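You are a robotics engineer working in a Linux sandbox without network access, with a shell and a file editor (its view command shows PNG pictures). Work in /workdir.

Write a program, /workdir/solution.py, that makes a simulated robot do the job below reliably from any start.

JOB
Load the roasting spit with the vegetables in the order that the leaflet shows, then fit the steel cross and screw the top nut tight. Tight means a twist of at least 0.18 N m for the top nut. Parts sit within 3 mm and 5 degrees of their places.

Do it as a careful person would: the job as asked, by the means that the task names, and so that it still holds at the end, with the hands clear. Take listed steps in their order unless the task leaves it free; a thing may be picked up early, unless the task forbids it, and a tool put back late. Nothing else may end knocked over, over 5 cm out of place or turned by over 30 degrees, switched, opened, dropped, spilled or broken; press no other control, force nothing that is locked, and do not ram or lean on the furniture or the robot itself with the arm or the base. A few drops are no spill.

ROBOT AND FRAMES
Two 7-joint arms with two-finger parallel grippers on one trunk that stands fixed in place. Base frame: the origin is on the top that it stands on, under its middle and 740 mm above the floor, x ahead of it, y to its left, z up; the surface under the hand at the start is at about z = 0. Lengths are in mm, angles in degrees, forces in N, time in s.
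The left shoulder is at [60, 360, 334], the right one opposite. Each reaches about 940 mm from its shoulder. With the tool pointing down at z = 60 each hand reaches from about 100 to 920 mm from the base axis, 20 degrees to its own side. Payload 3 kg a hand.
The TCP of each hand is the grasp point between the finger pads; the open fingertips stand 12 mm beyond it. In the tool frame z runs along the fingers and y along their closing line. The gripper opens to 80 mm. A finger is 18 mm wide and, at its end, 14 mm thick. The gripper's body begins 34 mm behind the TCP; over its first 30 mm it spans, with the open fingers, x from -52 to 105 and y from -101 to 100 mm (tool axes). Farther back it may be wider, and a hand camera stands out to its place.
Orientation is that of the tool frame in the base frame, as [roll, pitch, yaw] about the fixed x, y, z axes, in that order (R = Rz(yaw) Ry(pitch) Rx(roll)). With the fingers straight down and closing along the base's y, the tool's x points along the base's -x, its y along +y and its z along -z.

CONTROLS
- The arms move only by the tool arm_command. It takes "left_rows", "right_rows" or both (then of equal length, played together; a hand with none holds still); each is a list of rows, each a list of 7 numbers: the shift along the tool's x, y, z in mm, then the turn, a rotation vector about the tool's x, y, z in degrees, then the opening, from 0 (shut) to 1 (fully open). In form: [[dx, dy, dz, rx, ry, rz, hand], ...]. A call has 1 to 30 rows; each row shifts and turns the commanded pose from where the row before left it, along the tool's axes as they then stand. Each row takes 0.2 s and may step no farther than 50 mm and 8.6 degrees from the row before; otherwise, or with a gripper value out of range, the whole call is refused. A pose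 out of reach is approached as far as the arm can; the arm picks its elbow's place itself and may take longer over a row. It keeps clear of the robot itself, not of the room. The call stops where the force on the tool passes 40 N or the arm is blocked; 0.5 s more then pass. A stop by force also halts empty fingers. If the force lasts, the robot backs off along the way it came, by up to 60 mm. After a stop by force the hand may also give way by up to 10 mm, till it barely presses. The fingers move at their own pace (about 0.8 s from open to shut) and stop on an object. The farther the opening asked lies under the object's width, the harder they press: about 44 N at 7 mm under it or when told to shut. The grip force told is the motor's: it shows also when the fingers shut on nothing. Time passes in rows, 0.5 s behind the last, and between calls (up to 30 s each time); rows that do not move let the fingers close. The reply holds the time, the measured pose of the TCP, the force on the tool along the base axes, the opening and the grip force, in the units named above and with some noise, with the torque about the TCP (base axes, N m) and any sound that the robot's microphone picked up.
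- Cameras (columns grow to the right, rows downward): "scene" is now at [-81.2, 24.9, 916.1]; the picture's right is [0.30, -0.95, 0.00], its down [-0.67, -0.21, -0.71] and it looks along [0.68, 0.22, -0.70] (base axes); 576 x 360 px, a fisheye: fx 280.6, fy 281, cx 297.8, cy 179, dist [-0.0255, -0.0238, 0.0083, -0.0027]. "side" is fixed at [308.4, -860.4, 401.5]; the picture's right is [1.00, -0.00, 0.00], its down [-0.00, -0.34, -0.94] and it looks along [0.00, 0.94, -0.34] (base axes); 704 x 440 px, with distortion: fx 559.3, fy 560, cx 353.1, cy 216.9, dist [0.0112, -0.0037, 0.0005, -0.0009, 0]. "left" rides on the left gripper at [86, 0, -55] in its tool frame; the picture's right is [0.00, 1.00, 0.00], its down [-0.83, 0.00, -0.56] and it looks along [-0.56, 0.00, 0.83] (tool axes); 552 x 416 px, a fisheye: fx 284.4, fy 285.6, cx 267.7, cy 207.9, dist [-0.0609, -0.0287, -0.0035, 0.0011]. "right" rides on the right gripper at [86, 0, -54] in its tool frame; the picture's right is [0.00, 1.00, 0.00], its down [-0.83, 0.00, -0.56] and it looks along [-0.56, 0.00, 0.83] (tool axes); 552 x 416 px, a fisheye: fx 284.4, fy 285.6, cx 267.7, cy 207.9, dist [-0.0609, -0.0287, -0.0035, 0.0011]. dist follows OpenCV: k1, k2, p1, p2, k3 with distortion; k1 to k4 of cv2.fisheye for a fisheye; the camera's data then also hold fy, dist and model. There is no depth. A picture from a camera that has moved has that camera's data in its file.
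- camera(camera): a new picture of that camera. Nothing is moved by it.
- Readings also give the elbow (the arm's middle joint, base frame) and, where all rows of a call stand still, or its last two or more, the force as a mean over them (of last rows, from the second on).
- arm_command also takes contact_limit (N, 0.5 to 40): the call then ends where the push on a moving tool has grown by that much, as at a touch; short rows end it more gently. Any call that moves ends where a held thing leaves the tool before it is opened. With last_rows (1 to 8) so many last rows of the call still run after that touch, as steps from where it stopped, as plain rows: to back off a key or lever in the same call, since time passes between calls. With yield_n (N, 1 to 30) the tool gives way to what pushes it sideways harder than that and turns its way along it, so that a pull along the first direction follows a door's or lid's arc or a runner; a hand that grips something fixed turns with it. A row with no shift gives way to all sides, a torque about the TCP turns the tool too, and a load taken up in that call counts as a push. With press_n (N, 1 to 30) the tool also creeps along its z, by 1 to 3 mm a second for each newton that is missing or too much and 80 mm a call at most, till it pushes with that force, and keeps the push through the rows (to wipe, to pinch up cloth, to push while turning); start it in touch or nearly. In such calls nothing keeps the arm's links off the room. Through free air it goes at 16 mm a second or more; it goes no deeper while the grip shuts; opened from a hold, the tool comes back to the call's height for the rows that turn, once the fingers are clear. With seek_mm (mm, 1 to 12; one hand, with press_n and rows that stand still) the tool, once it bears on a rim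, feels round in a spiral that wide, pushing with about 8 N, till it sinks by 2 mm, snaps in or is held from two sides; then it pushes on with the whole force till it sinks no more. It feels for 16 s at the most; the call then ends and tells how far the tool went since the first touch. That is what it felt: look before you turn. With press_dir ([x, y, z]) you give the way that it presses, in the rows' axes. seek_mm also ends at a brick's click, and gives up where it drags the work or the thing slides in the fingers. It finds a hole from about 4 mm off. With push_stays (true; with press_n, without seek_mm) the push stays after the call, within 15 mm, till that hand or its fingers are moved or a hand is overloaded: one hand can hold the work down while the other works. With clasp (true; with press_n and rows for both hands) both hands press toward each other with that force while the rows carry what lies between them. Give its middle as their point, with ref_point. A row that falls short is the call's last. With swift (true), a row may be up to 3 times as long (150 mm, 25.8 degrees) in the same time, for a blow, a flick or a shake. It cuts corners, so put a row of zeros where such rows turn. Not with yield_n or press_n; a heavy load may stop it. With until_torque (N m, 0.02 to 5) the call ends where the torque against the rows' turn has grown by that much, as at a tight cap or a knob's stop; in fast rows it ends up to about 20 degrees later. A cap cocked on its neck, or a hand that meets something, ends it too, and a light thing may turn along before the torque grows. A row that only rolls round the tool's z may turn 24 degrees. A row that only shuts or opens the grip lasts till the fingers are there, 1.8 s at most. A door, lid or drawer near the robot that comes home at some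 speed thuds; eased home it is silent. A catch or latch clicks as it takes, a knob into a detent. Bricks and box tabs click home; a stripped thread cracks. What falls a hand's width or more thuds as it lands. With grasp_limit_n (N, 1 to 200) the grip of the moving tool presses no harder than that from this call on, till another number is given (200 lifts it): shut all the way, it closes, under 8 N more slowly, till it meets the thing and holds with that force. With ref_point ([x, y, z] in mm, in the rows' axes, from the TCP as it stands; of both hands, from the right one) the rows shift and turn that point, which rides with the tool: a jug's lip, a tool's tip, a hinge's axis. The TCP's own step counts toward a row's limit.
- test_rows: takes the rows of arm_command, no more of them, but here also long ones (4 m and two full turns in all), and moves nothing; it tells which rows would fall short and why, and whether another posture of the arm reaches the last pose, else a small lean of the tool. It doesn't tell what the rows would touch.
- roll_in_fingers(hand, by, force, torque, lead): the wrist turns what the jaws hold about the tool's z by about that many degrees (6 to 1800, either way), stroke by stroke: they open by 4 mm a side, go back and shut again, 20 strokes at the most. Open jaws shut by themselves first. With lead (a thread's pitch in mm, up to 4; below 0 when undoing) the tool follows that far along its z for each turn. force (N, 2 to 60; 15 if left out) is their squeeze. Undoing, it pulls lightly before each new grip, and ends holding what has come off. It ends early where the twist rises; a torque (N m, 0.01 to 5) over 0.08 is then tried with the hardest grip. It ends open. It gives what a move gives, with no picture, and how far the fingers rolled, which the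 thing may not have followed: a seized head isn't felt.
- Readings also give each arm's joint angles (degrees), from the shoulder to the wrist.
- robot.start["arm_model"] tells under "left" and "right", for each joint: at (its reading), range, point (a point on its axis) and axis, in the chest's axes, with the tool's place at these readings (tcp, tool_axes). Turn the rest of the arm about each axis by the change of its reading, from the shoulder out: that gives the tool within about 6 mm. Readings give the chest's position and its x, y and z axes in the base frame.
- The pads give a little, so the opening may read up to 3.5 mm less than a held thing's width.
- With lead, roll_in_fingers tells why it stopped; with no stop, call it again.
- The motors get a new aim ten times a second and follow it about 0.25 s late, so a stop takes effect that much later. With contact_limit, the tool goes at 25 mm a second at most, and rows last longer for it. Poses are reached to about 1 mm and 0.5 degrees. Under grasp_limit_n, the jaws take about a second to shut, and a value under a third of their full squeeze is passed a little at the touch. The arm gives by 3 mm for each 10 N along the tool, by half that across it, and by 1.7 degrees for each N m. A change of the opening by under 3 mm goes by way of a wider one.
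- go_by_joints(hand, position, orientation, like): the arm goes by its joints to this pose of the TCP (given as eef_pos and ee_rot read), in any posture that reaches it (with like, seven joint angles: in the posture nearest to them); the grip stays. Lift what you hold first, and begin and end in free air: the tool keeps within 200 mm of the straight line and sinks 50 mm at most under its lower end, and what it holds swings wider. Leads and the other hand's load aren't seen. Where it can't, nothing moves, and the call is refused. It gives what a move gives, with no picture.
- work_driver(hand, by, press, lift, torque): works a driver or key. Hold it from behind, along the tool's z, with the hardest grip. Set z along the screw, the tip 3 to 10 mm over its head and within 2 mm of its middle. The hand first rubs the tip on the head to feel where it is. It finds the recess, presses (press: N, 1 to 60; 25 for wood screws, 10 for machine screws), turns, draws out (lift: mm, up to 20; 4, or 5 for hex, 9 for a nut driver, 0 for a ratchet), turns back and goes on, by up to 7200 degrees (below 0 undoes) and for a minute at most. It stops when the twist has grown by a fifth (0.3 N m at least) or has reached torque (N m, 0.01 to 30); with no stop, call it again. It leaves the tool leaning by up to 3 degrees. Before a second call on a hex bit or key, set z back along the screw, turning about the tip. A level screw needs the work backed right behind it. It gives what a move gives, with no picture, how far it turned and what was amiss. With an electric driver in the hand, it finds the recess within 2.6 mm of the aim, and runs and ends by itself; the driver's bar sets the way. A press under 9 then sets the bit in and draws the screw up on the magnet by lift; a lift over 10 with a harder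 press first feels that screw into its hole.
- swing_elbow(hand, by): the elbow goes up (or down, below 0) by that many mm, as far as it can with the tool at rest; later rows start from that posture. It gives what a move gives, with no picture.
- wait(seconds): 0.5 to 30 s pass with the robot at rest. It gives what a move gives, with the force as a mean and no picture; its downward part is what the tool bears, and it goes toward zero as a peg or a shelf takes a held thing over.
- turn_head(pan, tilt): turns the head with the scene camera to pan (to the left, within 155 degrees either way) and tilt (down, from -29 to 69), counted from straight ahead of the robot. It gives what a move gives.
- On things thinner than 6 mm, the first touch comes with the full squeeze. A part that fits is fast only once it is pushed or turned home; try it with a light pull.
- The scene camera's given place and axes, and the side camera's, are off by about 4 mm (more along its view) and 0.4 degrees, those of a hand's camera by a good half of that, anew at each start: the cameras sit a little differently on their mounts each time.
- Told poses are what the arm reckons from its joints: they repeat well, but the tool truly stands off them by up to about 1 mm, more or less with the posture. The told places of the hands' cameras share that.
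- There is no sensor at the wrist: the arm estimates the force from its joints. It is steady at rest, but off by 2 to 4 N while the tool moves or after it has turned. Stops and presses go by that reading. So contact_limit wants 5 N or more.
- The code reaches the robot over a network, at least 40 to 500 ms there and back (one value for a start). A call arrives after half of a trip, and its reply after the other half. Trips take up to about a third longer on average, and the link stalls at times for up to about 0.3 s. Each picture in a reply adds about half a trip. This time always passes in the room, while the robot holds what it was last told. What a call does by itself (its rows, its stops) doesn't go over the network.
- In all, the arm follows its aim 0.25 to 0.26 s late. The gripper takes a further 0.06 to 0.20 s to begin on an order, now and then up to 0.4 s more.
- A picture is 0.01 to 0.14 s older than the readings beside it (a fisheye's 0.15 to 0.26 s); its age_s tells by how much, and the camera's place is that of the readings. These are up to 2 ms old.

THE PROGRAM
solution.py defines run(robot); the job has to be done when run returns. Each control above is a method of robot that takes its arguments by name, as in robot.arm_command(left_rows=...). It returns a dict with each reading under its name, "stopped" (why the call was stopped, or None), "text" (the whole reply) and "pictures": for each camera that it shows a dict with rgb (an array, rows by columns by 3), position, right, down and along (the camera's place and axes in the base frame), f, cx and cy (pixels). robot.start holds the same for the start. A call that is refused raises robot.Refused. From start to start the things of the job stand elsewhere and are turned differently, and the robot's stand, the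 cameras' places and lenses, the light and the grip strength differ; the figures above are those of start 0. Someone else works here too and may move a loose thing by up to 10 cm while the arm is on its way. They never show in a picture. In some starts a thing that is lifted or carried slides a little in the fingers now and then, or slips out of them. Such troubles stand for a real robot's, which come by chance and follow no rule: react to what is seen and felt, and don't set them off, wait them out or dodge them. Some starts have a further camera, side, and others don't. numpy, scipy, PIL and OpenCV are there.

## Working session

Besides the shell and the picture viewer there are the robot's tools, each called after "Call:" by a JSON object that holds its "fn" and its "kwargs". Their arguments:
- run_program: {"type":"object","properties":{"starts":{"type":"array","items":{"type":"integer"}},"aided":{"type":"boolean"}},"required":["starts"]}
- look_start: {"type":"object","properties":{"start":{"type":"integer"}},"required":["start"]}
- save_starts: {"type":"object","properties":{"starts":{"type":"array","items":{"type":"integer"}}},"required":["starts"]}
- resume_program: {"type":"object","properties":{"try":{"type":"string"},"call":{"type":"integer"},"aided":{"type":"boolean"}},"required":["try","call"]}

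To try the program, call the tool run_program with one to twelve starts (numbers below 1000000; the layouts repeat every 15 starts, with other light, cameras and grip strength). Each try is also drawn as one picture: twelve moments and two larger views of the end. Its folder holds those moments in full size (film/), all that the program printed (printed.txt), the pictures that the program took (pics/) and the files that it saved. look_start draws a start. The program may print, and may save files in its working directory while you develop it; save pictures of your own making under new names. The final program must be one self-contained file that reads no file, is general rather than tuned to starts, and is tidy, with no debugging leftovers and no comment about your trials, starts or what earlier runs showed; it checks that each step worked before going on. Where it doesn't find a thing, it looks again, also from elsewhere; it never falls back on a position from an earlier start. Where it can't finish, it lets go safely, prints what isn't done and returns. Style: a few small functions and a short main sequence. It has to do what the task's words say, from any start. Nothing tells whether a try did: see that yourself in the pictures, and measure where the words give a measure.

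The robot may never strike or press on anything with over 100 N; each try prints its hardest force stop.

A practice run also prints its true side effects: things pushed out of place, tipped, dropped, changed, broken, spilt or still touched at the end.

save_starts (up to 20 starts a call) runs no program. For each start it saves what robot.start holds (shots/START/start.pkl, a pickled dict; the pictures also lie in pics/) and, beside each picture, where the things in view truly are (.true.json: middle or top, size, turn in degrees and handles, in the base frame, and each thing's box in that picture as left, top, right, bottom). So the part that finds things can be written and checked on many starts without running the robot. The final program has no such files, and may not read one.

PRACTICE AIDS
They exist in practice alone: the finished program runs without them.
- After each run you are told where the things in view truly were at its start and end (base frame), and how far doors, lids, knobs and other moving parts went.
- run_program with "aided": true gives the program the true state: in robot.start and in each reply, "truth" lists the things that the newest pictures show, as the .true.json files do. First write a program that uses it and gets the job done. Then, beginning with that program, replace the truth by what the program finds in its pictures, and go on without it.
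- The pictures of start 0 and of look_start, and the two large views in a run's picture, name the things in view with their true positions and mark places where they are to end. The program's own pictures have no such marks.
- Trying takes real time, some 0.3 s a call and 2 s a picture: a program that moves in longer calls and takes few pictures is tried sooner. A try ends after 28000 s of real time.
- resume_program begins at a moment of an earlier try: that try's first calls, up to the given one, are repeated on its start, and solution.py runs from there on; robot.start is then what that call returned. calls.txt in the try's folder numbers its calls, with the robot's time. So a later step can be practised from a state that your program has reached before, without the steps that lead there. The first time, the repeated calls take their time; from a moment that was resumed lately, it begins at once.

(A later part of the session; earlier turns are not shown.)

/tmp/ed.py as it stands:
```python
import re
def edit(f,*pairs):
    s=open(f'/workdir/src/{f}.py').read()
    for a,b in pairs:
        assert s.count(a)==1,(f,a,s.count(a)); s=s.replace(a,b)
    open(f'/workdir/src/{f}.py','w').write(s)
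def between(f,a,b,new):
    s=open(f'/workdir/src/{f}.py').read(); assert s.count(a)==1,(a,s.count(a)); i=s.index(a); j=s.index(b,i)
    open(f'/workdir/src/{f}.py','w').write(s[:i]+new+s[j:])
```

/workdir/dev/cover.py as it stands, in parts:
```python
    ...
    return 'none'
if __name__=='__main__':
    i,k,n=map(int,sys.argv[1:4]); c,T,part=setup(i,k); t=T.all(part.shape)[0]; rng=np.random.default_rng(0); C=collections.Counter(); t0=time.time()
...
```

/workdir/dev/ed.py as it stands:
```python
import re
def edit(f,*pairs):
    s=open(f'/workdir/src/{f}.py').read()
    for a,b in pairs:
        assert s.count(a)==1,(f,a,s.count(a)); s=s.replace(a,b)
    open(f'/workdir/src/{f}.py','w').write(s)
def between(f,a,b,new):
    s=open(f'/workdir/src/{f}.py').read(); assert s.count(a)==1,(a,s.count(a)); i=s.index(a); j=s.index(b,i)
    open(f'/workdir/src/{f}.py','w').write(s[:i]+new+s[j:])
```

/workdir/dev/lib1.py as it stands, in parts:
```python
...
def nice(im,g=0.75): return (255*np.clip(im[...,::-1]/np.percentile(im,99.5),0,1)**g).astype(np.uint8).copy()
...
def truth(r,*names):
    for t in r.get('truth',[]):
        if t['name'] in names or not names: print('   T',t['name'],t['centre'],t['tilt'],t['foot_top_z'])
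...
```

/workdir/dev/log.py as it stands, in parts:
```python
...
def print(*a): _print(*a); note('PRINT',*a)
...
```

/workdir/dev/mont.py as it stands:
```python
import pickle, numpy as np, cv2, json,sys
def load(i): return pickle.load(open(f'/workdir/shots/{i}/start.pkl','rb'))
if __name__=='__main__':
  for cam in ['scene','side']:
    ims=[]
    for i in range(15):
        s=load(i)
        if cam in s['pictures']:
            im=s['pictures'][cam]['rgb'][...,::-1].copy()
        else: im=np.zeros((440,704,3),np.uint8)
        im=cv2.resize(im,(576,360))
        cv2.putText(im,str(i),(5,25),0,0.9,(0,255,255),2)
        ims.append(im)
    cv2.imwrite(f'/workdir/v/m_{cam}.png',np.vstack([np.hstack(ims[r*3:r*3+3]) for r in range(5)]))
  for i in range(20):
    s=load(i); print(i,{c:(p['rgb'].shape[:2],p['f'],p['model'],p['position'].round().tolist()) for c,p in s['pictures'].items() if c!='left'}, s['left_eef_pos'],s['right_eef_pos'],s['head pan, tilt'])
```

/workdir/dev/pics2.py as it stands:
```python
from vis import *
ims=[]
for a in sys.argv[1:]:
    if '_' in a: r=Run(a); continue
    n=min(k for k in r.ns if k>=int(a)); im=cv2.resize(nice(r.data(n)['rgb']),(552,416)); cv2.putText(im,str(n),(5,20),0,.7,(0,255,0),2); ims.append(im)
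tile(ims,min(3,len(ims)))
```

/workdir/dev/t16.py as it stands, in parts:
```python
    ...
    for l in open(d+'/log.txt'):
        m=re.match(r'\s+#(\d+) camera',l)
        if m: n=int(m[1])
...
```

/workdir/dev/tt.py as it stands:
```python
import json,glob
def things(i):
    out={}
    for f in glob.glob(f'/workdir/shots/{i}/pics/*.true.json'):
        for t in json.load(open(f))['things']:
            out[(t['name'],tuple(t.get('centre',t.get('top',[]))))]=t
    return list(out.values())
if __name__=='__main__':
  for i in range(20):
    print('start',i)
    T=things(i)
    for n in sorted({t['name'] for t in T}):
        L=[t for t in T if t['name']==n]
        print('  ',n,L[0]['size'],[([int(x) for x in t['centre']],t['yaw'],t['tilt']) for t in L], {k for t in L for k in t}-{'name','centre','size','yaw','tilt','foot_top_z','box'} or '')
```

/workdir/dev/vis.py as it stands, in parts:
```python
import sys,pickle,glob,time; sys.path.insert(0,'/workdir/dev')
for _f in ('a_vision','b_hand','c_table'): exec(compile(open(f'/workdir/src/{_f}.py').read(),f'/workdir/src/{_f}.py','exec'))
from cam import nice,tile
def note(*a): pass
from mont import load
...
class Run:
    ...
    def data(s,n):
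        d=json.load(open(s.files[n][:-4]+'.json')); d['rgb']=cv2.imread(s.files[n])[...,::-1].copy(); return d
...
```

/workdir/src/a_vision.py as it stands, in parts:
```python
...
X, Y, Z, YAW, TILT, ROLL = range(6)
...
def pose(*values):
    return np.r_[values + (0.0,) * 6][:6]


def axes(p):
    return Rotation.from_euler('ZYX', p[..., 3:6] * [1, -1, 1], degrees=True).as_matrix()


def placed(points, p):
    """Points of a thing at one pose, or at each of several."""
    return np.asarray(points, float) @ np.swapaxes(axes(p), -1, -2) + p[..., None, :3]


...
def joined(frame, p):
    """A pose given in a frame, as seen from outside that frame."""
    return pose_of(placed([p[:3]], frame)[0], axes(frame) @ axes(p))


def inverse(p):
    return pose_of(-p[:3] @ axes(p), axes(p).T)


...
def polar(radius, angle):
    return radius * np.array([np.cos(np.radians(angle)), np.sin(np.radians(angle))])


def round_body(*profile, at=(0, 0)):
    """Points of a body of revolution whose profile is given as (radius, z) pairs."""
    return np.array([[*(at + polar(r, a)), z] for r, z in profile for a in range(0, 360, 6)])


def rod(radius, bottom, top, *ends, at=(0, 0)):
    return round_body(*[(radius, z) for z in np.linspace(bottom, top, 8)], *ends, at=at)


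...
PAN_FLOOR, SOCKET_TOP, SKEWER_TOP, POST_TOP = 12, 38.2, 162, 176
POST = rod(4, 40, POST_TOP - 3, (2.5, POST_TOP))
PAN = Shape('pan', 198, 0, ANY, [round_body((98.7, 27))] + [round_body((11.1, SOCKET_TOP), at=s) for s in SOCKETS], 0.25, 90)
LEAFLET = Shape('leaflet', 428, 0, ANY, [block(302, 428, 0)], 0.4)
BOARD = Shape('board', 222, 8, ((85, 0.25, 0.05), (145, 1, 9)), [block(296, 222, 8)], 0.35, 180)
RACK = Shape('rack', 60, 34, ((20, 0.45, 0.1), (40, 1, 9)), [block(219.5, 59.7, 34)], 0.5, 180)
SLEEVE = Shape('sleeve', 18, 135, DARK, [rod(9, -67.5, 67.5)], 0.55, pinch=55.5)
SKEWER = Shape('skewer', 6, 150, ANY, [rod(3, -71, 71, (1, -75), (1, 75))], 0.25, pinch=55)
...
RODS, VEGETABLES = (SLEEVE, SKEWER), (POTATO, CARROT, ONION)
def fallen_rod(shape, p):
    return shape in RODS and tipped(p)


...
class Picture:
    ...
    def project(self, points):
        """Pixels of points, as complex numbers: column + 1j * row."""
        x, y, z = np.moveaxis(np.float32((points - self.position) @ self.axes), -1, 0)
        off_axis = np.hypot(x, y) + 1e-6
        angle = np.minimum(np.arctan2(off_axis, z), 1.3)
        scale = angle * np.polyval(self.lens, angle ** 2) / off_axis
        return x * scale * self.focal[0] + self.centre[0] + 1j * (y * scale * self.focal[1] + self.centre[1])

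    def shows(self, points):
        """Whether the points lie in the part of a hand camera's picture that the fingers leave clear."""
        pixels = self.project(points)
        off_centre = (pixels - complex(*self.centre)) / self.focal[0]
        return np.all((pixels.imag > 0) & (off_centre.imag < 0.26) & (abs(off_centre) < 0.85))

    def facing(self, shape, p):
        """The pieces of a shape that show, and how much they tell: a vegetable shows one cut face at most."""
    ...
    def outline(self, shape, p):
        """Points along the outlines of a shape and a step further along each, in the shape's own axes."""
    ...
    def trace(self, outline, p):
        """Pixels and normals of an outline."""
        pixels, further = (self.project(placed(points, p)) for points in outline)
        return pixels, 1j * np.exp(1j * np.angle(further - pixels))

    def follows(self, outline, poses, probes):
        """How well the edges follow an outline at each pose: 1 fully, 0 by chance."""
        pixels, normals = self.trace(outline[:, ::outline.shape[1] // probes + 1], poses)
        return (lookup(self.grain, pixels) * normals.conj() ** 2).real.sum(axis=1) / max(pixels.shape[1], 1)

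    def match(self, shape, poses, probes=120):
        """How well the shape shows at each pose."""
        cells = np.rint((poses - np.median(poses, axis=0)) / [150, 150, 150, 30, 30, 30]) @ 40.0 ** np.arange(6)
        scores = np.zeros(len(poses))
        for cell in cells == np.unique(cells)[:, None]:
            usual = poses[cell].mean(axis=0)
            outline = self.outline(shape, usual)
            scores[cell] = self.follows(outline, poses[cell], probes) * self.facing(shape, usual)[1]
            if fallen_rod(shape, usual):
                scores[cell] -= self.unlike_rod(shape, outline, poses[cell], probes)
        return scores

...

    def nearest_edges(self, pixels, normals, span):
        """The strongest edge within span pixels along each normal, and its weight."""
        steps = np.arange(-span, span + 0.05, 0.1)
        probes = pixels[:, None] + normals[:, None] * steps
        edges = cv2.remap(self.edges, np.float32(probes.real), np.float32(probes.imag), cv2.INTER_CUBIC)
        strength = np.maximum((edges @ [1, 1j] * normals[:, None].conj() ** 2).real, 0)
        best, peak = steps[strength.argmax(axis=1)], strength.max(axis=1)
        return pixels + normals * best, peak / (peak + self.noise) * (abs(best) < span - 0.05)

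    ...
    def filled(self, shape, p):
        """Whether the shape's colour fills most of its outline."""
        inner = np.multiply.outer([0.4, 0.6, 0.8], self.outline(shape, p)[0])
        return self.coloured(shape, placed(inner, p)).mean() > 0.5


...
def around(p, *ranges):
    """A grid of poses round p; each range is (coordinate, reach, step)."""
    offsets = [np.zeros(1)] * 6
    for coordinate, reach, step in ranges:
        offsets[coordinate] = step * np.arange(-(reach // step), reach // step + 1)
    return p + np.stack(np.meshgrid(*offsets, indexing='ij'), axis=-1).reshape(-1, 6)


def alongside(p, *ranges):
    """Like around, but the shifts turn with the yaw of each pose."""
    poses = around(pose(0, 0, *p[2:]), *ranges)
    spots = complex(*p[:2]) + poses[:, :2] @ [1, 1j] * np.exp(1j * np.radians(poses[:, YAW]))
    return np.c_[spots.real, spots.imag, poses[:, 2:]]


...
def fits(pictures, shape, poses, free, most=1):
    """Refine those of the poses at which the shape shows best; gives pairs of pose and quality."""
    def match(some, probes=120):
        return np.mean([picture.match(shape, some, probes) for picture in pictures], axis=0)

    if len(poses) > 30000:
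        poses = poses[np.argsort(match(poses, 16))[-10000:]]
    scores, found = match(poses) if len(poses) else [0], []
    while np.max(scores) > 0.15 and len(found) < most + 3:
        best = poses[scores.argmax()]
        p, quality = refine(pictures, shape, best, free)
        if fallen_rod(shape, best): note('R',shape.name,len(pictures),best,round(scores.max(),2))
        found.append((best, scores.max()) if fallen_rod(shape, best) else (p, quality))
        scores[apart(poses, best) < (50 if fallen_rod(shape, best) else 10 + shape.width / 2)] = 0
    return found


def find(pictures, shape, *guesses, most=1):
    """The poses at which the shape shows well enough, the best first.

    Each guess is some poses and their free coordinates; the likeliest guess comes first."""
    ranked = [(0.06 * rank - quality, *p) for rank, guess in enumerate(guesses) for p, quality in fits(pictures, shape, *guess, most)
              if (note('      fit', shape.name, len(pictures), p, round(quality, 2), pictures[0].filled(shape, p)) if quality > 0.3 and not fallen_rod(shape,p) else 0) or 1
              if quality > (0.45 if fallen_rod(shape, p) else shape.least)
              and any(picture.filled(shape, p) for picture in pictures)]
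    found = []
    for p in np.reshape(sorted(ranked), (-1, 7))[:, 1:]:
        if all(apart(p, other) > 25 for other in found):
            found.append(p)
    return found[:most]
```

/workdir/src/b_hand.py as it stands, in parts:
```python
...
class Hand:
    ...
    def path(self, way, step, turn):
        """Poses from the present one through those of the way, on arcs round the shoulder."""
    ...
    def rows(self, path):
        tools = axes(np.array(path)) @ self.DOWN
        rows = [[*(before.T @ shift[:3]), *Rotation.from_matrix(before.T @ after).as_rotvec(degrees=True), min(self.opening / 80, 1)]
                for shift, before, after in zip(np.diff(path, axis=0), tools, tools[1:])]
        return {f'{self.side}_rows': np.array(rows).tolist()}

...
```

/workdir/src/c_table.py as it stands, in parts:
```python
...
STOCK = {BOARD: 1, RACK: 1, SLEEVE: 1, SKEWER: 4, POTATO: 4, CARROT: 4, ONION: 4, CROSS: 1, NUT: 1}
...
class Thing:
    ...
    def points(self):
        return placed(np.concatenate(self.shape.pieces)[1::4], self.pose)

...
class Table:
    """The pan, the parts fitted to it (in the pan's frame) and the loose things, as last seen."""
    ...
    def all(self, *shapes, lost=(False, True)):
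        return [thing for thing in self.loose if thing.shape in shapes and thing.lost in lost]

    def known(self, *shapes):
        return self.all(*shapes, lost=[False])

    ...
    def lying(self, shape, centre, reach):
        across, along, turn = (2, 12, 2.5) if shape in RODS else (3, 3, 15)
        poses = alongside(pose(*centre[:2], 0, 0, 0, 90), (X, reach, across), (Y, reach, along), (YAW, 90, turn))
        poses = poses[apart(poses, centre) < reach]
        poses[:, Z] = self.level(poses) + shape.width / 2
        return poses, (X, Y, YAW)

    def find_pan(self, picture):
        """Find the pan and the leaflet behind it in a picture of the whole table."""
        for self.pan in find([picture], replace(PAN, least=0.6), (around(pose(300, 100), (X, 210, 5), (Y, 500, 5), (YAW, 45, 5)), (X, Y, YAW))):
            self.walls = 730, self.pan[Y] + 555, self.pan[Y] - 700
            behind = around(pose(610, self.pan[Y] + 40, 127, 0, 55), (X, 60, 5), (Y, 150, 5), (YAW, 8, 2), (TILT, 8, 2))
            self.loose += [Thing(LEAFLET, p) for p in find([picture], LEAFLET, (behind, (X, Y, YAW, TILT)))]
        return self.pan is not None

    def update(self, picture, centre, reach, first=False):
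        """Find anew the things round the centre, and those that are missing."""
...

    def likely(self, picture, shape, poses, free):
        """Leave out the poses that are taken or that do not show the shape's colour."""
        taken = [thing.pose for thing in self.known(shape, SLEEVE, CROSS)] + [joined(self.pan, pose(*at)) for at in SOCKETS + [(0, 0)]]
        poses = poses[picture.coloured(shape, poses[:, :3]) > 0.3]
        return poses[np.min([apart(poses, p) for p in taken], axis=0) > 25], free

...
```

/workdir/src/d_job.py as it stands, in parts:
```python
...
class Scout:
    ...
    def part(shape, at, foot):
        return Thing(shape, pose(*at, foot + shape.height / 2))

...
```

View /workdir/v/a.png

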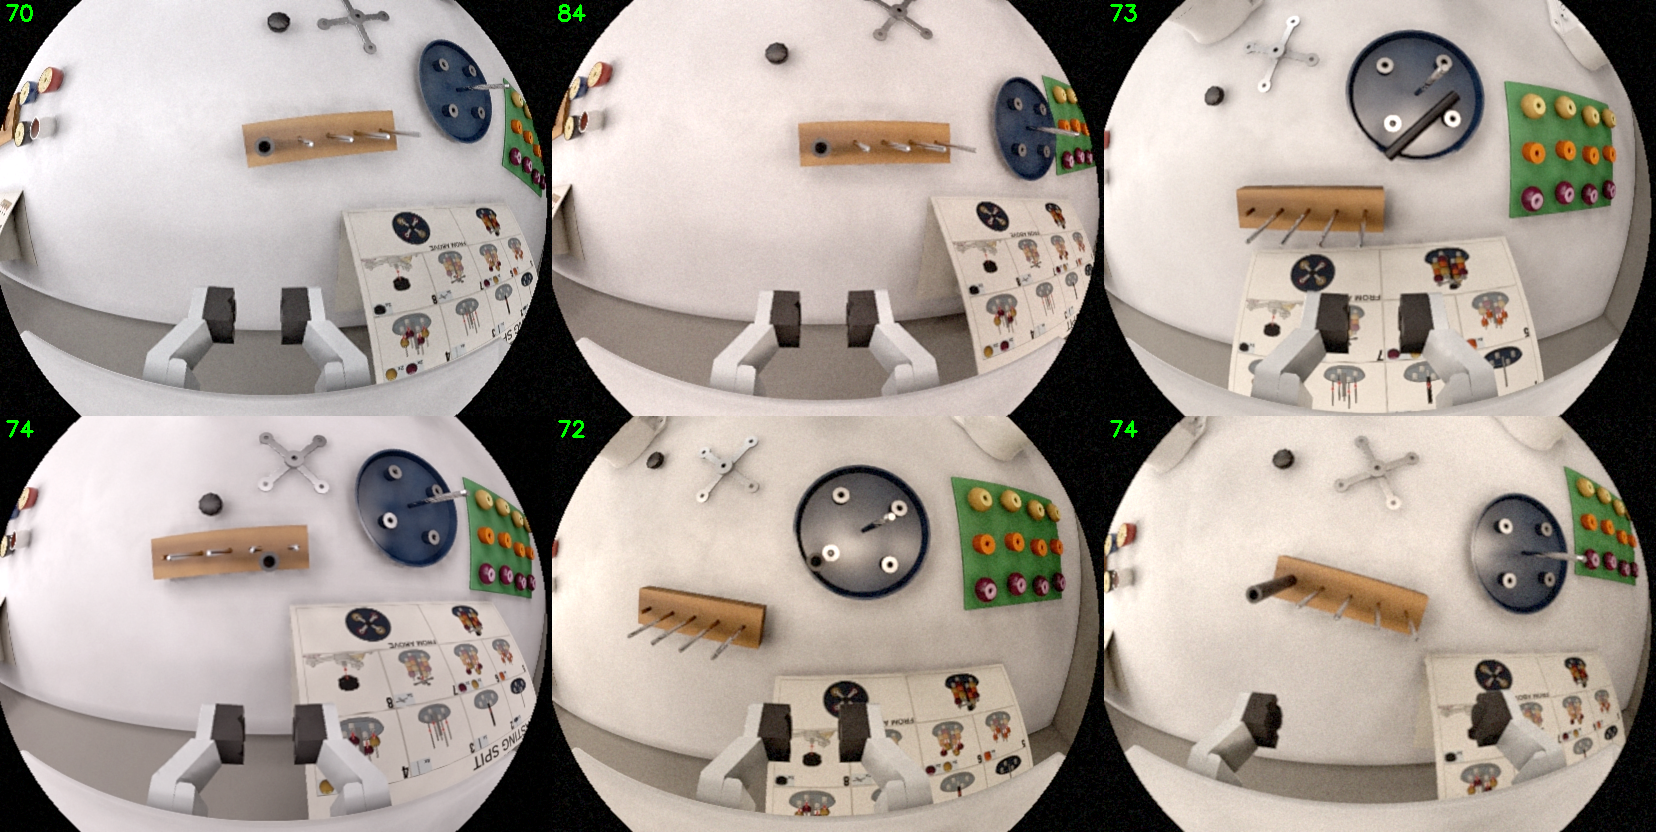

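```bash
cd /workdir; show(){ awk '/INJECT/{k++} k>='$3'' runs/015_start$1/log.txt | awk '/ camera /{n=$1} /PICK|pinpoint|inspected|PRINT|SET/{print n,$0} /fit '$2'/{if($(NF-1)>0.5 && "'$2'"=="sleeve")print n,$0} /^R '$2' 1/{if($NF>0.42)print n,$0}' | tr -s ' ' | cut -c1-120 | head -$4; }; for s in 11 8 5 12 4; do echo == $s; show $s sleeve 1 11; done; echo == 6; show 6 skewer 3 14;  echo == 7; show 7 skewer 2 8; echo == 10; show 10 skewer 2 22
```

```text
== 11
 PRINT sleeve: it slipped out of the fingers
#93 R sleeve 1 [375.9 145.5 9. 72.5 0. 90. ] 0.52
#93 R sleeve 1 [575.9 248.1 9. 77.5 0. 90. ] 0.5
#93 R sleeve 1 [427.6 127.2 9. 40. 0. 90. ] 0.47
#93 R sleeve 1 [400. 394.9 17. 7.5 0. 90. ] 0.46
#93 fit sleeve 1 [384. 350.2 75.5 0.3 0. 0. ] 0.99 False
#109 inspected [375.9 145.5 9. 72.5 0. 90. ] True 3
#113 R sleeve 1 [402.7 385. 17. 12.5 0. 90. ] 0.49
#113 R sleeve 1 [322.9 -34.7 21. 55. 0. 90. ] 0.49
#113 R sleeve 1 [415.5 -34.6 21. -62.5 0. 90. ] 0.45
#113 R sleeve 1 [284.5 10.2 21. 25. 0. 90. ] 0.45
== 8
 PRINT sleeve: it slipped out of the fingers
#103 R sleeve 1 [353.8 403.8 9. -82.5 0. 90. ] 0.49
#103 R sleeve 1 [600.5 561.6 9. 82.5 0. 90. ] 0.44
#103 R sleeve 1 [304.3 395.1 9. -55. 0. 90. ] 0.43
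#103 R sleeve 1 [357.9 494.8 17. 0. 0. 90. ] 0.43
#103 fit sleeve 1 [354.9 688.4 75.5 -0. 0. 0. ] 0.52 True
#103 fit sleeve 1 [334. 565.4 75.5 0. 0. 0. ] 0.53 True
#121 inspected [353.8 403.8 9. -82.5 0. 90. ] True 3
#125 R sleeve 1 [311.3 217.1 21. 70. 0. 90. ] 0.5
#125 R sleeve 1 [357.8 511.8 17. 0. 0. 90. ] 0.5
#125 R sleeve 1 [390. 226.5 21. -55. 0. 90. ] 0.46
== 5
 PRINT sleeve: it slipped out of the fingers
#74 R sleeve 1 [ 441.9 -337.5 43. 0. 0. 90. ] 0.5
#74 R sleeve 1 [412.7 -97.2 9. -42.5 0. 90. ] 0.46
#77 R sleeve 1 [266.6 -60.4 21. 25. 0. 90. ] 0.45
#83 R sleeve 1 [351.6 81.1 9. -77.5 0. 90. ] 0.53
#83 R sleeve 1 [567.6 208. 9. 85. 0. 90. ] 0.5
#83 R sleeve 1 [463.8 355.7 17. 2.5 0. 90. ] 0.48
#83 R sleeve 1 [403.5 65.5 9. 57.5 0. 90. ] 0.48
#83 fit sleeve 1 [416.3 250.9 75.5 -0. 0. 0. ] 0.51 True
#104 inspected [351.6 81.1 9. -77.5 0. 90. ] True 4
#108 R sleeve 1 [284.6 -84.9 21. 40. 0. 90. ] 0.48
== 12
 PRINT sleeve: it slipped out of the fingers
#85 R sleeve 1 [343.5 184.3 9. 65. 0. 90. ] 0.51
#85 R sleeve 1 [408.8 342.2 17. 10. 0. 90. ] 0.5
#85 R sleeve 1 [267.5 177.5 9. -47.5 0. 90. ] 0.47
#85 R sleeve 1 [573.4 385.8 9. -90. 0. 90. ] 0.46
#101 inspected [343.5 184.3 9. 65. 0. 90. ] True 3
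#105 R sleeve 1 [280.6 -3.9 9. 75. 0. 90. ] 0.5
#105 R sleeve 1 [242. 30.8 21. 37.5 0. 90. ] 0.47
#105 R sleeve 1 [408.6 334.5 17. 5. 0. 90. ] 0.46
#105 R sleeve 1 [361.3 -31.9 9. 10. 0. 90. ] 0.44
#105 fit sleeve 1 [356.5 13.5 79.5 0.1 0. 0. ] 0.69 True
== 4
 PRINT sleeve: it slipped out of the fingers
#73 R sleeve 1 [301.9 -9.9 21. 42.5 0. 90. ] 0.7
#78 PRINT sleeve: the right arm stopped short
#104 inspected [301.9 -9.9 21. 42.5 0. 90. ] True 4
#108 R sleeve 1 [301.9 -9.9 21. 42.5 0. 90. ] 0.53
#129 inspected [301.9 -9.9 21. 42.5 0. 90. ] True 4
#135 R sleeve 1 [300.4 -11.3 21. 42.5 0. 90. ] 0.73
#135 R sleeve 1 [428. 212.4 17. 7.5 0. 90. ] 0.48
#159 inspected [300.4 -11.3 21. 42.5 0. 90. ] True 4
#163 R sleeve 1 [302. -10. 21. 40. 0. 90.] 0.55
#163 R sleeve 1 [426.9 210.5 17. 2.5 0. 90. ] 0.45
== 6
 PRINT skewer: it slipped out of the fingers
#271 R skewer 1 [ 576.7 -148.4 3. -80. 0. 90. ] 0.5
#271 R skewer 1 [ 436.1 -317.5 3. -17.5 0. 90. ] 0.46
#271 R skewer 1 [405.8 -70.3 15. -15. 0. 90. ] 0.45
#271 PICK skewer right [ 425.8 -190.7 80.9 76.1 1.1 -4.1] [ 421.4 -190.7 140.8 1.1 4.2 -0. ] [ 0. 0. -60. 0. 0. 0.]
#276 PRINT skewer: things are not where they were seen before
#276 PICK skewer right [ 388.6 -352.1 80.9 76.1 -0.7 -2.1] [ 386.6 -350.9 140.9 16.1 1.5 -1.7] [ 0. 0. -60. 0. 0. 0.]
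#280 PRINT skewer: things are not where they were seen before
#284 R skewer 1 [ 437.4 -307.4 3. -22.5 0. 90. ] 0.49
#284 R skewer 1 [ 568.6 -168.1 3. 90. 0. 90. ] 0.45
#284 PICK skewer right [ 396.2 -318.8 80.9 76. 3.5 0.8] [ 396.1 -322.5 140.8 91. 3.6 -0.1] [ 0. 0. -60. 0. 0. 0.]
#289 PRINT skewer: things are not where they were seen before
#292 PICK skewer right [ 406. -282.2 80.9 76.2 3.2 -1.3] [ 403.9 -285.2 140.8 76.2 3.2 -1.3] [ 0. 0. -60. 0. 0. 0.]
#296 PRINT skewer: things are not where they were seen before
== 7
 PRINT skewer: it slipped out of the fingers
#206 R skewer 1 [364.5 192.2 15. 52.5 0. 90. ] 0.56
#206 R skewer 1 [270.9 35.9 3. 40. 0. 90. ] 0.5
#206 R skewer 1 [600.7 158.8 3. -80. 0. 90. ] 0.43
#221 inspected [364.5 192.2 15. 52.5 0. 90. ] True 3
#225 R skewer 1 [353.7 197.9 15. 52.5 0. 90. ] 0.5
#225 R skewer 1 [252.7 55.4 3. 35. 0. 90. ] 0.47
#225 R skewer 1 [306.6 235.1 15. 55. 0. 90. ] 0.45
== 10
 PRINT skewer: it slipped out of the fingers
#194 R skewer 1 [ 304.9 -283.3 3. 67.5 0. 90. ] 0.71
#210 inspected [ 304.5 -284.3 23. 67.5 0. 75. ] False 3
#210 PICK skewer right [ 304.5 -284.3 23. 67.5 0. 75. ] [ 330.4 -295. 35.2 157.5 11. 0. ] [ 25.2 0. -17.3 0. 64. 0. ]
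#216 pinpoint [ 304.5 -284.3 23. 67.5 0. 75. ] True
#216 PRINT skewer: things are not where they were seen before
#221 R skewer 1 [ 303.8 -286.1 3. 67.5 0. 90. ] 0.59
#238 inspected [ 304.5 -284.3 22. 67.5 0. 75. ] False 3
#238 PICK skewer right [ 304.5 -284.3 22. 67.5 0. 75. ] [ 330.4 -295. 34.2 157.5 11. 0. ] [ 25.2 0. -17.3 0. 64. 0. ]
#244 pinpoint [ 304.5 -284.3 22. 67.5 0. 75. ] True
#244 PRINT skewer: things are not where they were seen before
#249 R skewer 1 [ 304.5 -284.3 3. 67.5 0. 90. ] 0.6
#266 inspected [ 304.5 -284.3 23. 67.5 0. 75. ] False 3
#266 PICK skewer right [ 304.5 -284.3 23. 67.5 0. 75. ] [ 330.4 -295. 35.2 157.5 11. 0. ] [ 25.2 0. -17.3 0. 64. 0. ]
#272 pinpoint [ 304.5 -284.3 23. 67.5 0. 75. ] True
#272 PRINT skewer: things are not where they were seen before
#277 R skewer 1 [ 304.5 -284.3 3. 67.5 0. 90. ] 0.69
#293 inspected [ 304.2 -285.2 23. 68.5 0. 75. ] False 3
#293 PICK skewer left [ 304.2 -285.2 23. 68.5 0. 75. ] [ 330.2 -295.5 35.2 -201.5 11. 0. ] [ 25.2 0. -17.3 0. 64. 0. ]
#304 pinpoint [ 304.2 -285.2 23. 68.5 0. 75. ] True
#304 PRINT skewer: things are not where they were seen before
#308 R skewer 1 [ 301.4 -290.5 3. 62.5 0. 90. ] 0.69
```

```bash
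cd /workdir/dev; cat > t18.py <<'E'
from vis import *
for d in sorted(glob.glob('/workdir/runs/01[45]_*')):
    r=Run(d); eps={}
    for n in r.ns:
        for t in r.truth[n]:
            if ('skewer' in t['name'] or 'sleeve' in t['name']) and t['centre'][2]<70:
                k=next((k for k in eps if np.linalg.norm(np.subtract(k[1:],t['centre']))<3),(t['name'][-6:],*t['centre'])); eps.setdefault(k,[t,[]])[1].append(n)
    for k,(t,ns) in eps.items(): print(d[-11:],k,t.get('yaw'),t.get('size'),len(ns),ns[0],ns[-1])
print(t)
E
python t18.py; python pics2.py 015_start4 88 104 015_start7 212 221 015_start10 210 216
```

```text
014_start15 ('sleeve', 649.0, -310.0, 9.0) 24.0 [18.0, 18.0, 135.0] 55 69 488
014_start16 ('skewer', 328.0, -27.0, 22.0) 12.0 [6.0, 6.0, 150.0] 15 187 298
014_start17 ('skewer', 420.0, -140.0, 3.0) 95.0 [6.0, 6.0, 150.0] 14 194 259
015_start10 ('skewer', 304.0, -285.0, 20.0) -108.0 [6.0, 6.0, 150.0] 24 194 324
/015_start4 ('sleeve', 306.0, -14.0, 28.0) 41.0 [18.0, 18.0, 135.0] 21 73 184
/015_start6 ('sleeve', 282.0, -191.0, 9.0) 148.0 [18.0, 18.0, 135.0] 5 77 98
/015_start6 ('sleeve', 266.0, -202.0, 9.0) 90.0 [18.0, 18.0, 135.0] 4 114 138
/015_start6 ('skewer', 386.0, -106.0, 29.0) 6.0 [6.0, 6.0, 150.0] 23 271 377
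/015_start7 ('skewer', 355.0, 197.0, 26.0) -134.0 [6.0, 6.0, 150.0] 16 206 281
{'name': 'red onion', 'centre': [329.0, 595.0, 25.0], 'size': [40.0, 40.0, 34.0], 'yaw': 154.0, 'tilt': 0, 'foot_top_z': [8.0, 42.0]}
```

View /workdir/v/a.png

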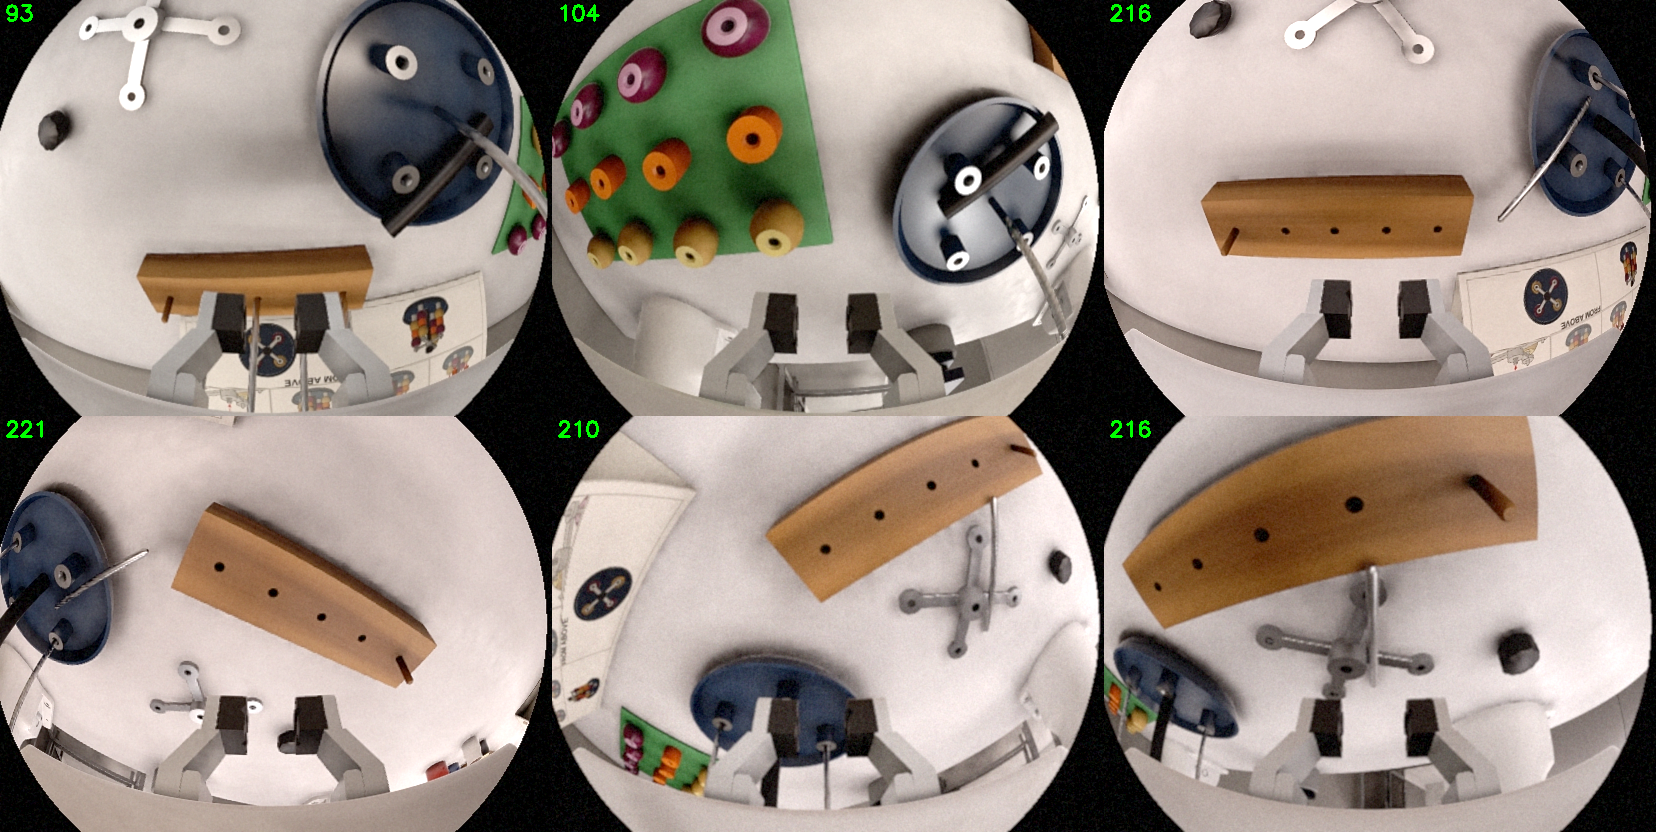

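```bash
cd /workdir/dev; cat > rodset.py <<'E'
from vis import *
import re
def scene(r,upto):
    """table as the program knew it (from the log's pictures)"""
    T=Table(); T.trunk+=[rod(85,0,400,at=(60,y)) for y in(360,-360)]; T.find_pan(r.pic(r.ns[0])); n=0; pans=[]
    for l in open(r.d+'/log.txt'):
        m=re.match(r'\s+#(\d+)',l)
        if m: n=int(m[1])
        if l.startswith('pan ['): pans.append((n,np.array(l[5:l.index(']')].split(),float)[:6]))
    for (n,p),s in zip(pans[:2],((20,300),(20,-240))):
        T.pan=p; T.update(r.pic(min(k for k in r.ns if k>n)),p+pose(*s),260,True)
    T.pan=[p for n,p in pans if n<upto][-1]
    tr=r.truth[upto]
    for t in T.all(*RODS): t.lost=not any(np.linalg.norm(np.subtract(x['centre'],t.pose[:3]))<9 for x in tr)
    for x in tr:
        if 'skewer' in x['name'] or 'sleeve' in x['name']:
            p=joined(inverse(T.pan),pose(*x['centre']))
            if x['tilt']<5 and np.hypot(*p[:2])<62: T.fitted.append(Thing(SKEWER if 'skewer' in x['name'] else SLEEVE,p))
    return dict(pan=T.pan,walls=T.walls,loose=[(t.shape.name,t.pose,t.lost) for t in T.loose],fitted=[(t.shape.name,t.pose) for t in T.fitted])
if __name__=='__main__':
    E=pickle.load(open('rodset.pkl','rb')) if os.path.exists('rodset.pkl') else []
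    for d in sorted(sum((glob.glob(f'/workdir/runs/{a}_*') for a in sys.argv[1:]),[])):
        r=Run(d); eps={}
        for n in r.ns:
            for t in r.truth[n]:
                if ('skewer' in t['name'] or 'sleeve' in t['name']) and t['tilt']>20 and t['centre'][2]<90:
                    k=next((k for k in eps if np.linalg.norm(np.subtract(k[1:],t['centre']))<3),(t['name'][-6:],*t['centre'])); eps.setdefault(k,[t,[]])[1].append(n)
        for k,(t,ns) in eps.items():
            if len(ns)<3: continue
            sh=SKEWER if k[0]=='skewer' else SLEEVE; pics=[r.pic(n) for n in ns[:14]]; pics=[p for p in pics if p.shows(np.array([k[1:]]))]
            sc=lambda P:np.mean([p.follows(p.outline(sh,P[len(P)//2]),P,120) for p in pics],axis=0)
            P=around(pose(*k[1:],0,0,t['tilt']),(YAW,180,1)); p=P[np.argmax(np.mean([q.match(sh,P) for q in pics],axis=0))]
            P=alongside(p,(X,2,.5),(Z,3,1),(YAW,2,.5),(ROLL,2,1)); s=sc(P); p=P[s.argmax()]
            print(d[-11:],k,t['tilt'],p,round(s.max(),2),len(pics)); E.append(dict(run=d,shape=k[0],pose=p,ns=ns,scene=scene(r,ns[0])))
    pickle.dump(E,open('rodset.pkl','wb'))
E
OMP_NUM_THREADS=1 python rodset.py 014 015; cat > t19.py <<'E'
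from vis import *
E=pickle.load(open('rodset.pkl','rb')); rows=[]
for e in E:
    r=Run(e['run']); p=e['pose']; row=[]
    for n in e['ns']:
        pic=r.pic(n)
        if not pic.shows(p[None,:3]) or len(row)==5: continue
        a=axes(p)[:,2]; s=np.cross(a,pic.position-p[:3]); s/=np.linalg.norm(s)
        G=p[:3]+np.linspace(-25,25,70)[:,None,None]*s+np.linspace(-100,100,280)[None,:,None]*a; px=pic.project(G)
        row.append(np.pad(cv2.remap(nice(pic.data['rgb']),np.float32(px.real),np.float32(px.imag),cv2.INTER_CUBIC),((1,1),(1,1),(0,0))))
    rows.append(np.hstack(row+[row[0]*0]*(5-len(row))))
cv2.imwrite('/workdir/v/a.png',np.vstack(rows))
E
python t19.py
```

```text
014_start15 ('sleeve', 649.0, -310.0, 9.0) 90 [ 648.08 -310.4    11.   -156.5     0.     90.  ] 0.95 14
014_start16 ('skewer', 328.0, -27.0, 22.0) 84 [328. -27.  24. 172.   0.  85.] 0.68 8
014_start17 ('skewer', 420.0, -140.0, 3.0) 90 [ 419.96 -139.5     4.    -85.5     0.     89.  ] 0.72 14
015_start10 ('skewer', 304.0, -285.0, 20.0) 104 [ 304.19 -284.54   22.   -112.      0.    105.  ] 0.63 14
/015_start4 ('sleeve', 306.0, -14.0, 28.0) 96 [ 305.26  -14.68   29.   -137.5     0.     96.  ] 0.46 14
/015_start6 ('sleeve', 282.0, -191.0, 9.0) 90 [ 282.42 -191.26   11.    -32.      0.     89.  ] 0.9 5
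/015_start6 ('sleeve', 266.0, -202.0, 9.0) 90 [ 266.  -202.5   10.   -90.     0.    90. ] 0.93 4
/015_start6 ('sleeve', 322.0, -35.0, 79.0) 180 [ 322.37  -34.66   80.   -137.5     0.    180.  ] 0.68 10
/015_start6 ('skewer', 386.0, -106.0, 29.0) 90 [ 387.48 -105.77   30.      9.      0.     92.  ] 0.56 8
/015_start7 ('skewer', 355.0, 197.0, 26.0) 99 [ 355.   197.    27.  -127.5    0.    99. ] 0.71 14
```

View /workdir/v/a.png

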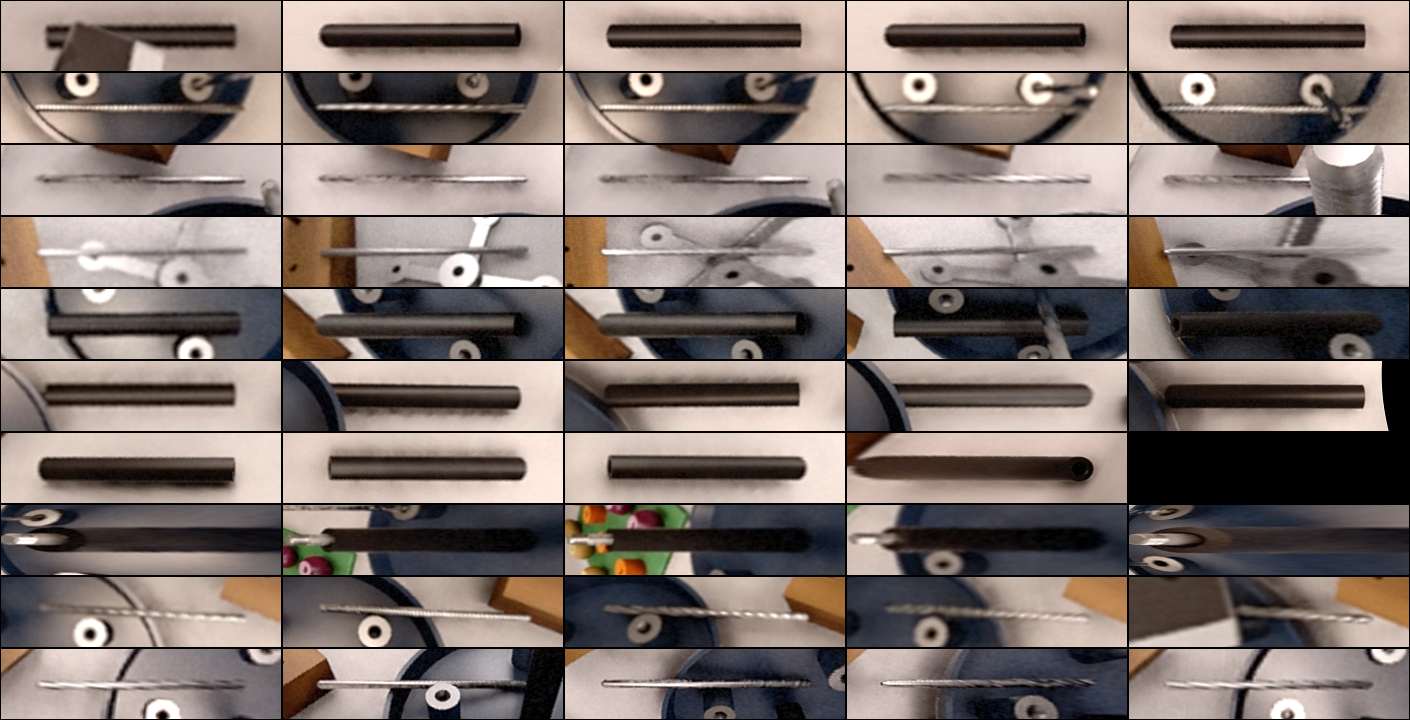

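```bash
cd /workdir/dev; python - <<'E'
import pickle
E=pickle.load(open('rodset.pkl','rb')); E=[e for e in E if e['pose'][5]<150]
for e in E:
    if abs(e['pose'][0]-387.5)<1: e['pose'][:]=[386,-106,30,5.5,0,90]
pickle.dump(E,open('rodset.pkl','wb'))
from ed import *
between('a_vision',"            outline = self.outline(shape, usual)\n","    def nearest_edges",'''            scores[cell] = self.follows(self.outline(shape, usual), poses[cell], probes) * self.facing(shape, usual)[1]
        return scores

    def without(self, clouds, screens):
        """The same picture without the outlines of some clouds of points, and blank where the screens show."""
        shape = replace(PAN, pieces=clouds)
        pixels, normals = self.trace(self.outline(shape, pose()), pose())
        rows, columns = np.indices(self.grain.shape)
        distance, nearest = KDTree(np.c_[pixels.real, pixels.imag]).query(np.dstack([columns, rows]))
        keep = np.uint8((distance > 5) | (abs(np.angle(self.grain / normals[nearest] ** 2)) > 0.8))
        for screen in map(self.project, screens):
            cv2.fillConvexPoly(keep, cv2.convexHull(np.int32(np.c_[screen.real, screen.imag])), 0)
        other = copy.copy(self)
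        other.grain = self.grain * keep
        return other

''')
edit('a_vision',("        if fallen_rod(shape, best): note('R',shape.name,len(pictures),best,round(scores.max(),2))\n","        note(*(['R',shape.name,len(pictures),best,round(scores.max(),2)] if fallen_rod(shape, best) else ['      fit', shape.name, len(pictures), p, round(quality, 2), pictures[0].filled(shape, p)] if quality > 0.3 else []))\n"),
("              if (note('      fit', shape.name, len(pictures), p, round(quality, 2), pictures[0].filled(shape, p)) if quality > 0.3 and not fallen_rod(shape,p) else 0) or 1\n",""))
edit('c_table',("    def likely(self",'''    def unexplained(self, picture):
        """The picture without the edges of what is known, which could pass for those of a fallen rod."""
        clouds = [placed(piece, self.pan) for piece in PAN.pieces + [POST, round_body((94, PAN_FLOOR)), round_body((98, 0))]]
        clouds += [placed(part.points(), self.pan) for part in self.fitted]
        for thing in self.known(*STOCK):
            pieces = np.split(thing.shape.pieces[0], 2) if thing.shape in (BOARD, RACK) else thing.shape.pieces
            clouds += [placed(piece, thing.pose) for piece in pieces]
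        return picture.without(clouds, self.trunk + [thing.points() for thing in self.all(LEAFLET)])

    def likely(self'''))
E
sed -i "s/^def note(\*a):/def note(*a):\n    if not a: return/" log.py; sed -i "s/t\['tilt'\]>20 and/160>t['tilt']>20 and/" rodset.py
cat > t20.py <<'E'
from vis import *
S={s.name:s for s in [*STOCK,LEAFLET]}
def table(e):
    T=Table(); T.trunk+=[rod(85,0,400,at=(60,y)) for y in(360,-360)]; s=e['scene']; T.pan,T.walls=s['pan'],s['walls']
    T.loose=[Thing(S[n],p,l) for n,p,l in s['loose']]; T.fitted=[Thing(S[n],p) for n,p in s['fitted']]; return T
def off(P,p):
    d=(P[...,:3]-p[:3])@axes(pose(0,0,0,p[YAW])); return d,(P[...,YAW]-p[YAW]+90)%180-90
E=pickle.load(open('rodset.pkl','rb'))
if __name__=='__main__':
  for e in E[int(sys.argv[1])::2]:
    r=Run(e['run']); T=table(e); sh=S[e['shape']]; p=e['pose']; out=[]
    for n in [n for n in e['ns'] if r.looks[n]['hand'][Z]>330 and r.looks[n]['width']>10][:5]:
        pic=r.pic(n); h=pic.hand; c=pose(*(pic.position[:2]+polar(pic.position[Z]*np.tan(np.radians(h[TILT]+21)),h[YAW])))
        P,_=T.likely(pic,sh,*T.lying(sh,c,260)); P=P[P[:,X]<730]; q=T.unexplained(pic)
        P=P[np.argsort(q.match(sh,P,16))[-10000:]]; s=q.match(sh,P); d,a=off(P,p); near=(abs(d[:,0])<20)&(abs(d[:,1])<130)&(abs(a)<15)
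        f=np.where(near,0,s).argmax(); t=np.where(near,s,0).argmax()
        out.append('%d: %.2f(%.0f)/%.2f@%.0f,%.0f'%(n,s[t]*near[t],d[t,1],s[f],*P[f,:2]))
    print(e['run'][-7:],e['shape'],' | '.join(out))
E
export OMP_NUM_THREADS=1; (python t20.py 0 & python t20.py 1; wait)
```

```text
start15 sleeve 69: 0.69(3)/0.53@638,-316
start17 skewer 203: 0.77(-1)/0.56@512,-52
_start4 sleeve 73: 0.67(-4)/0.32@305,-14 | 108: 0.53(7)/0.28@300,-14 | 135: 0.64(-6)/0.29@305,-9 | 163: 0.51(6)/0.33@301,-11
_start6 sleeve 
_start7 skewer 206: 0.64(12)/0.39@487,302 | 225: 0.67(11)/0.52@521,-8 | 245: 0.73(12)/0.50@597,118 | 265: 0.76(0)/0.43@470,430
start16 skewer 198: 0.55(-4)/0.52@527,-153 | 223: 0.64(5)/0.45@4,-281 | 229: 0.19(-82)/0.33@286,85 | 236: 0.61(-1)/0.28@542,-277 | 240: 0.56(32)/0.42@52,9
start10 skewer 194: 0.53(1)/0.42@599,-162 | 221: 0.57(12)/0.46@448,-498 | 249: 0.51(1)/0.32@402,-50 | 277: 0.58(1)/0.51@557,-244 | 308: 0.66(0)/0.51@46,-269
_start6 sleeve 77: 0.94(1)/0.54@288,-189
_start6 skewer 271: 0.57(7)/0.49@549,-401 | 284: 0.60(7)/0.49@569,-167 | 292: 0.63(16)/0.46@651,-286 | 299: 0.71(2)/0.54@419,-299 | 307: 0.63(16)/0.46@663,-217
```

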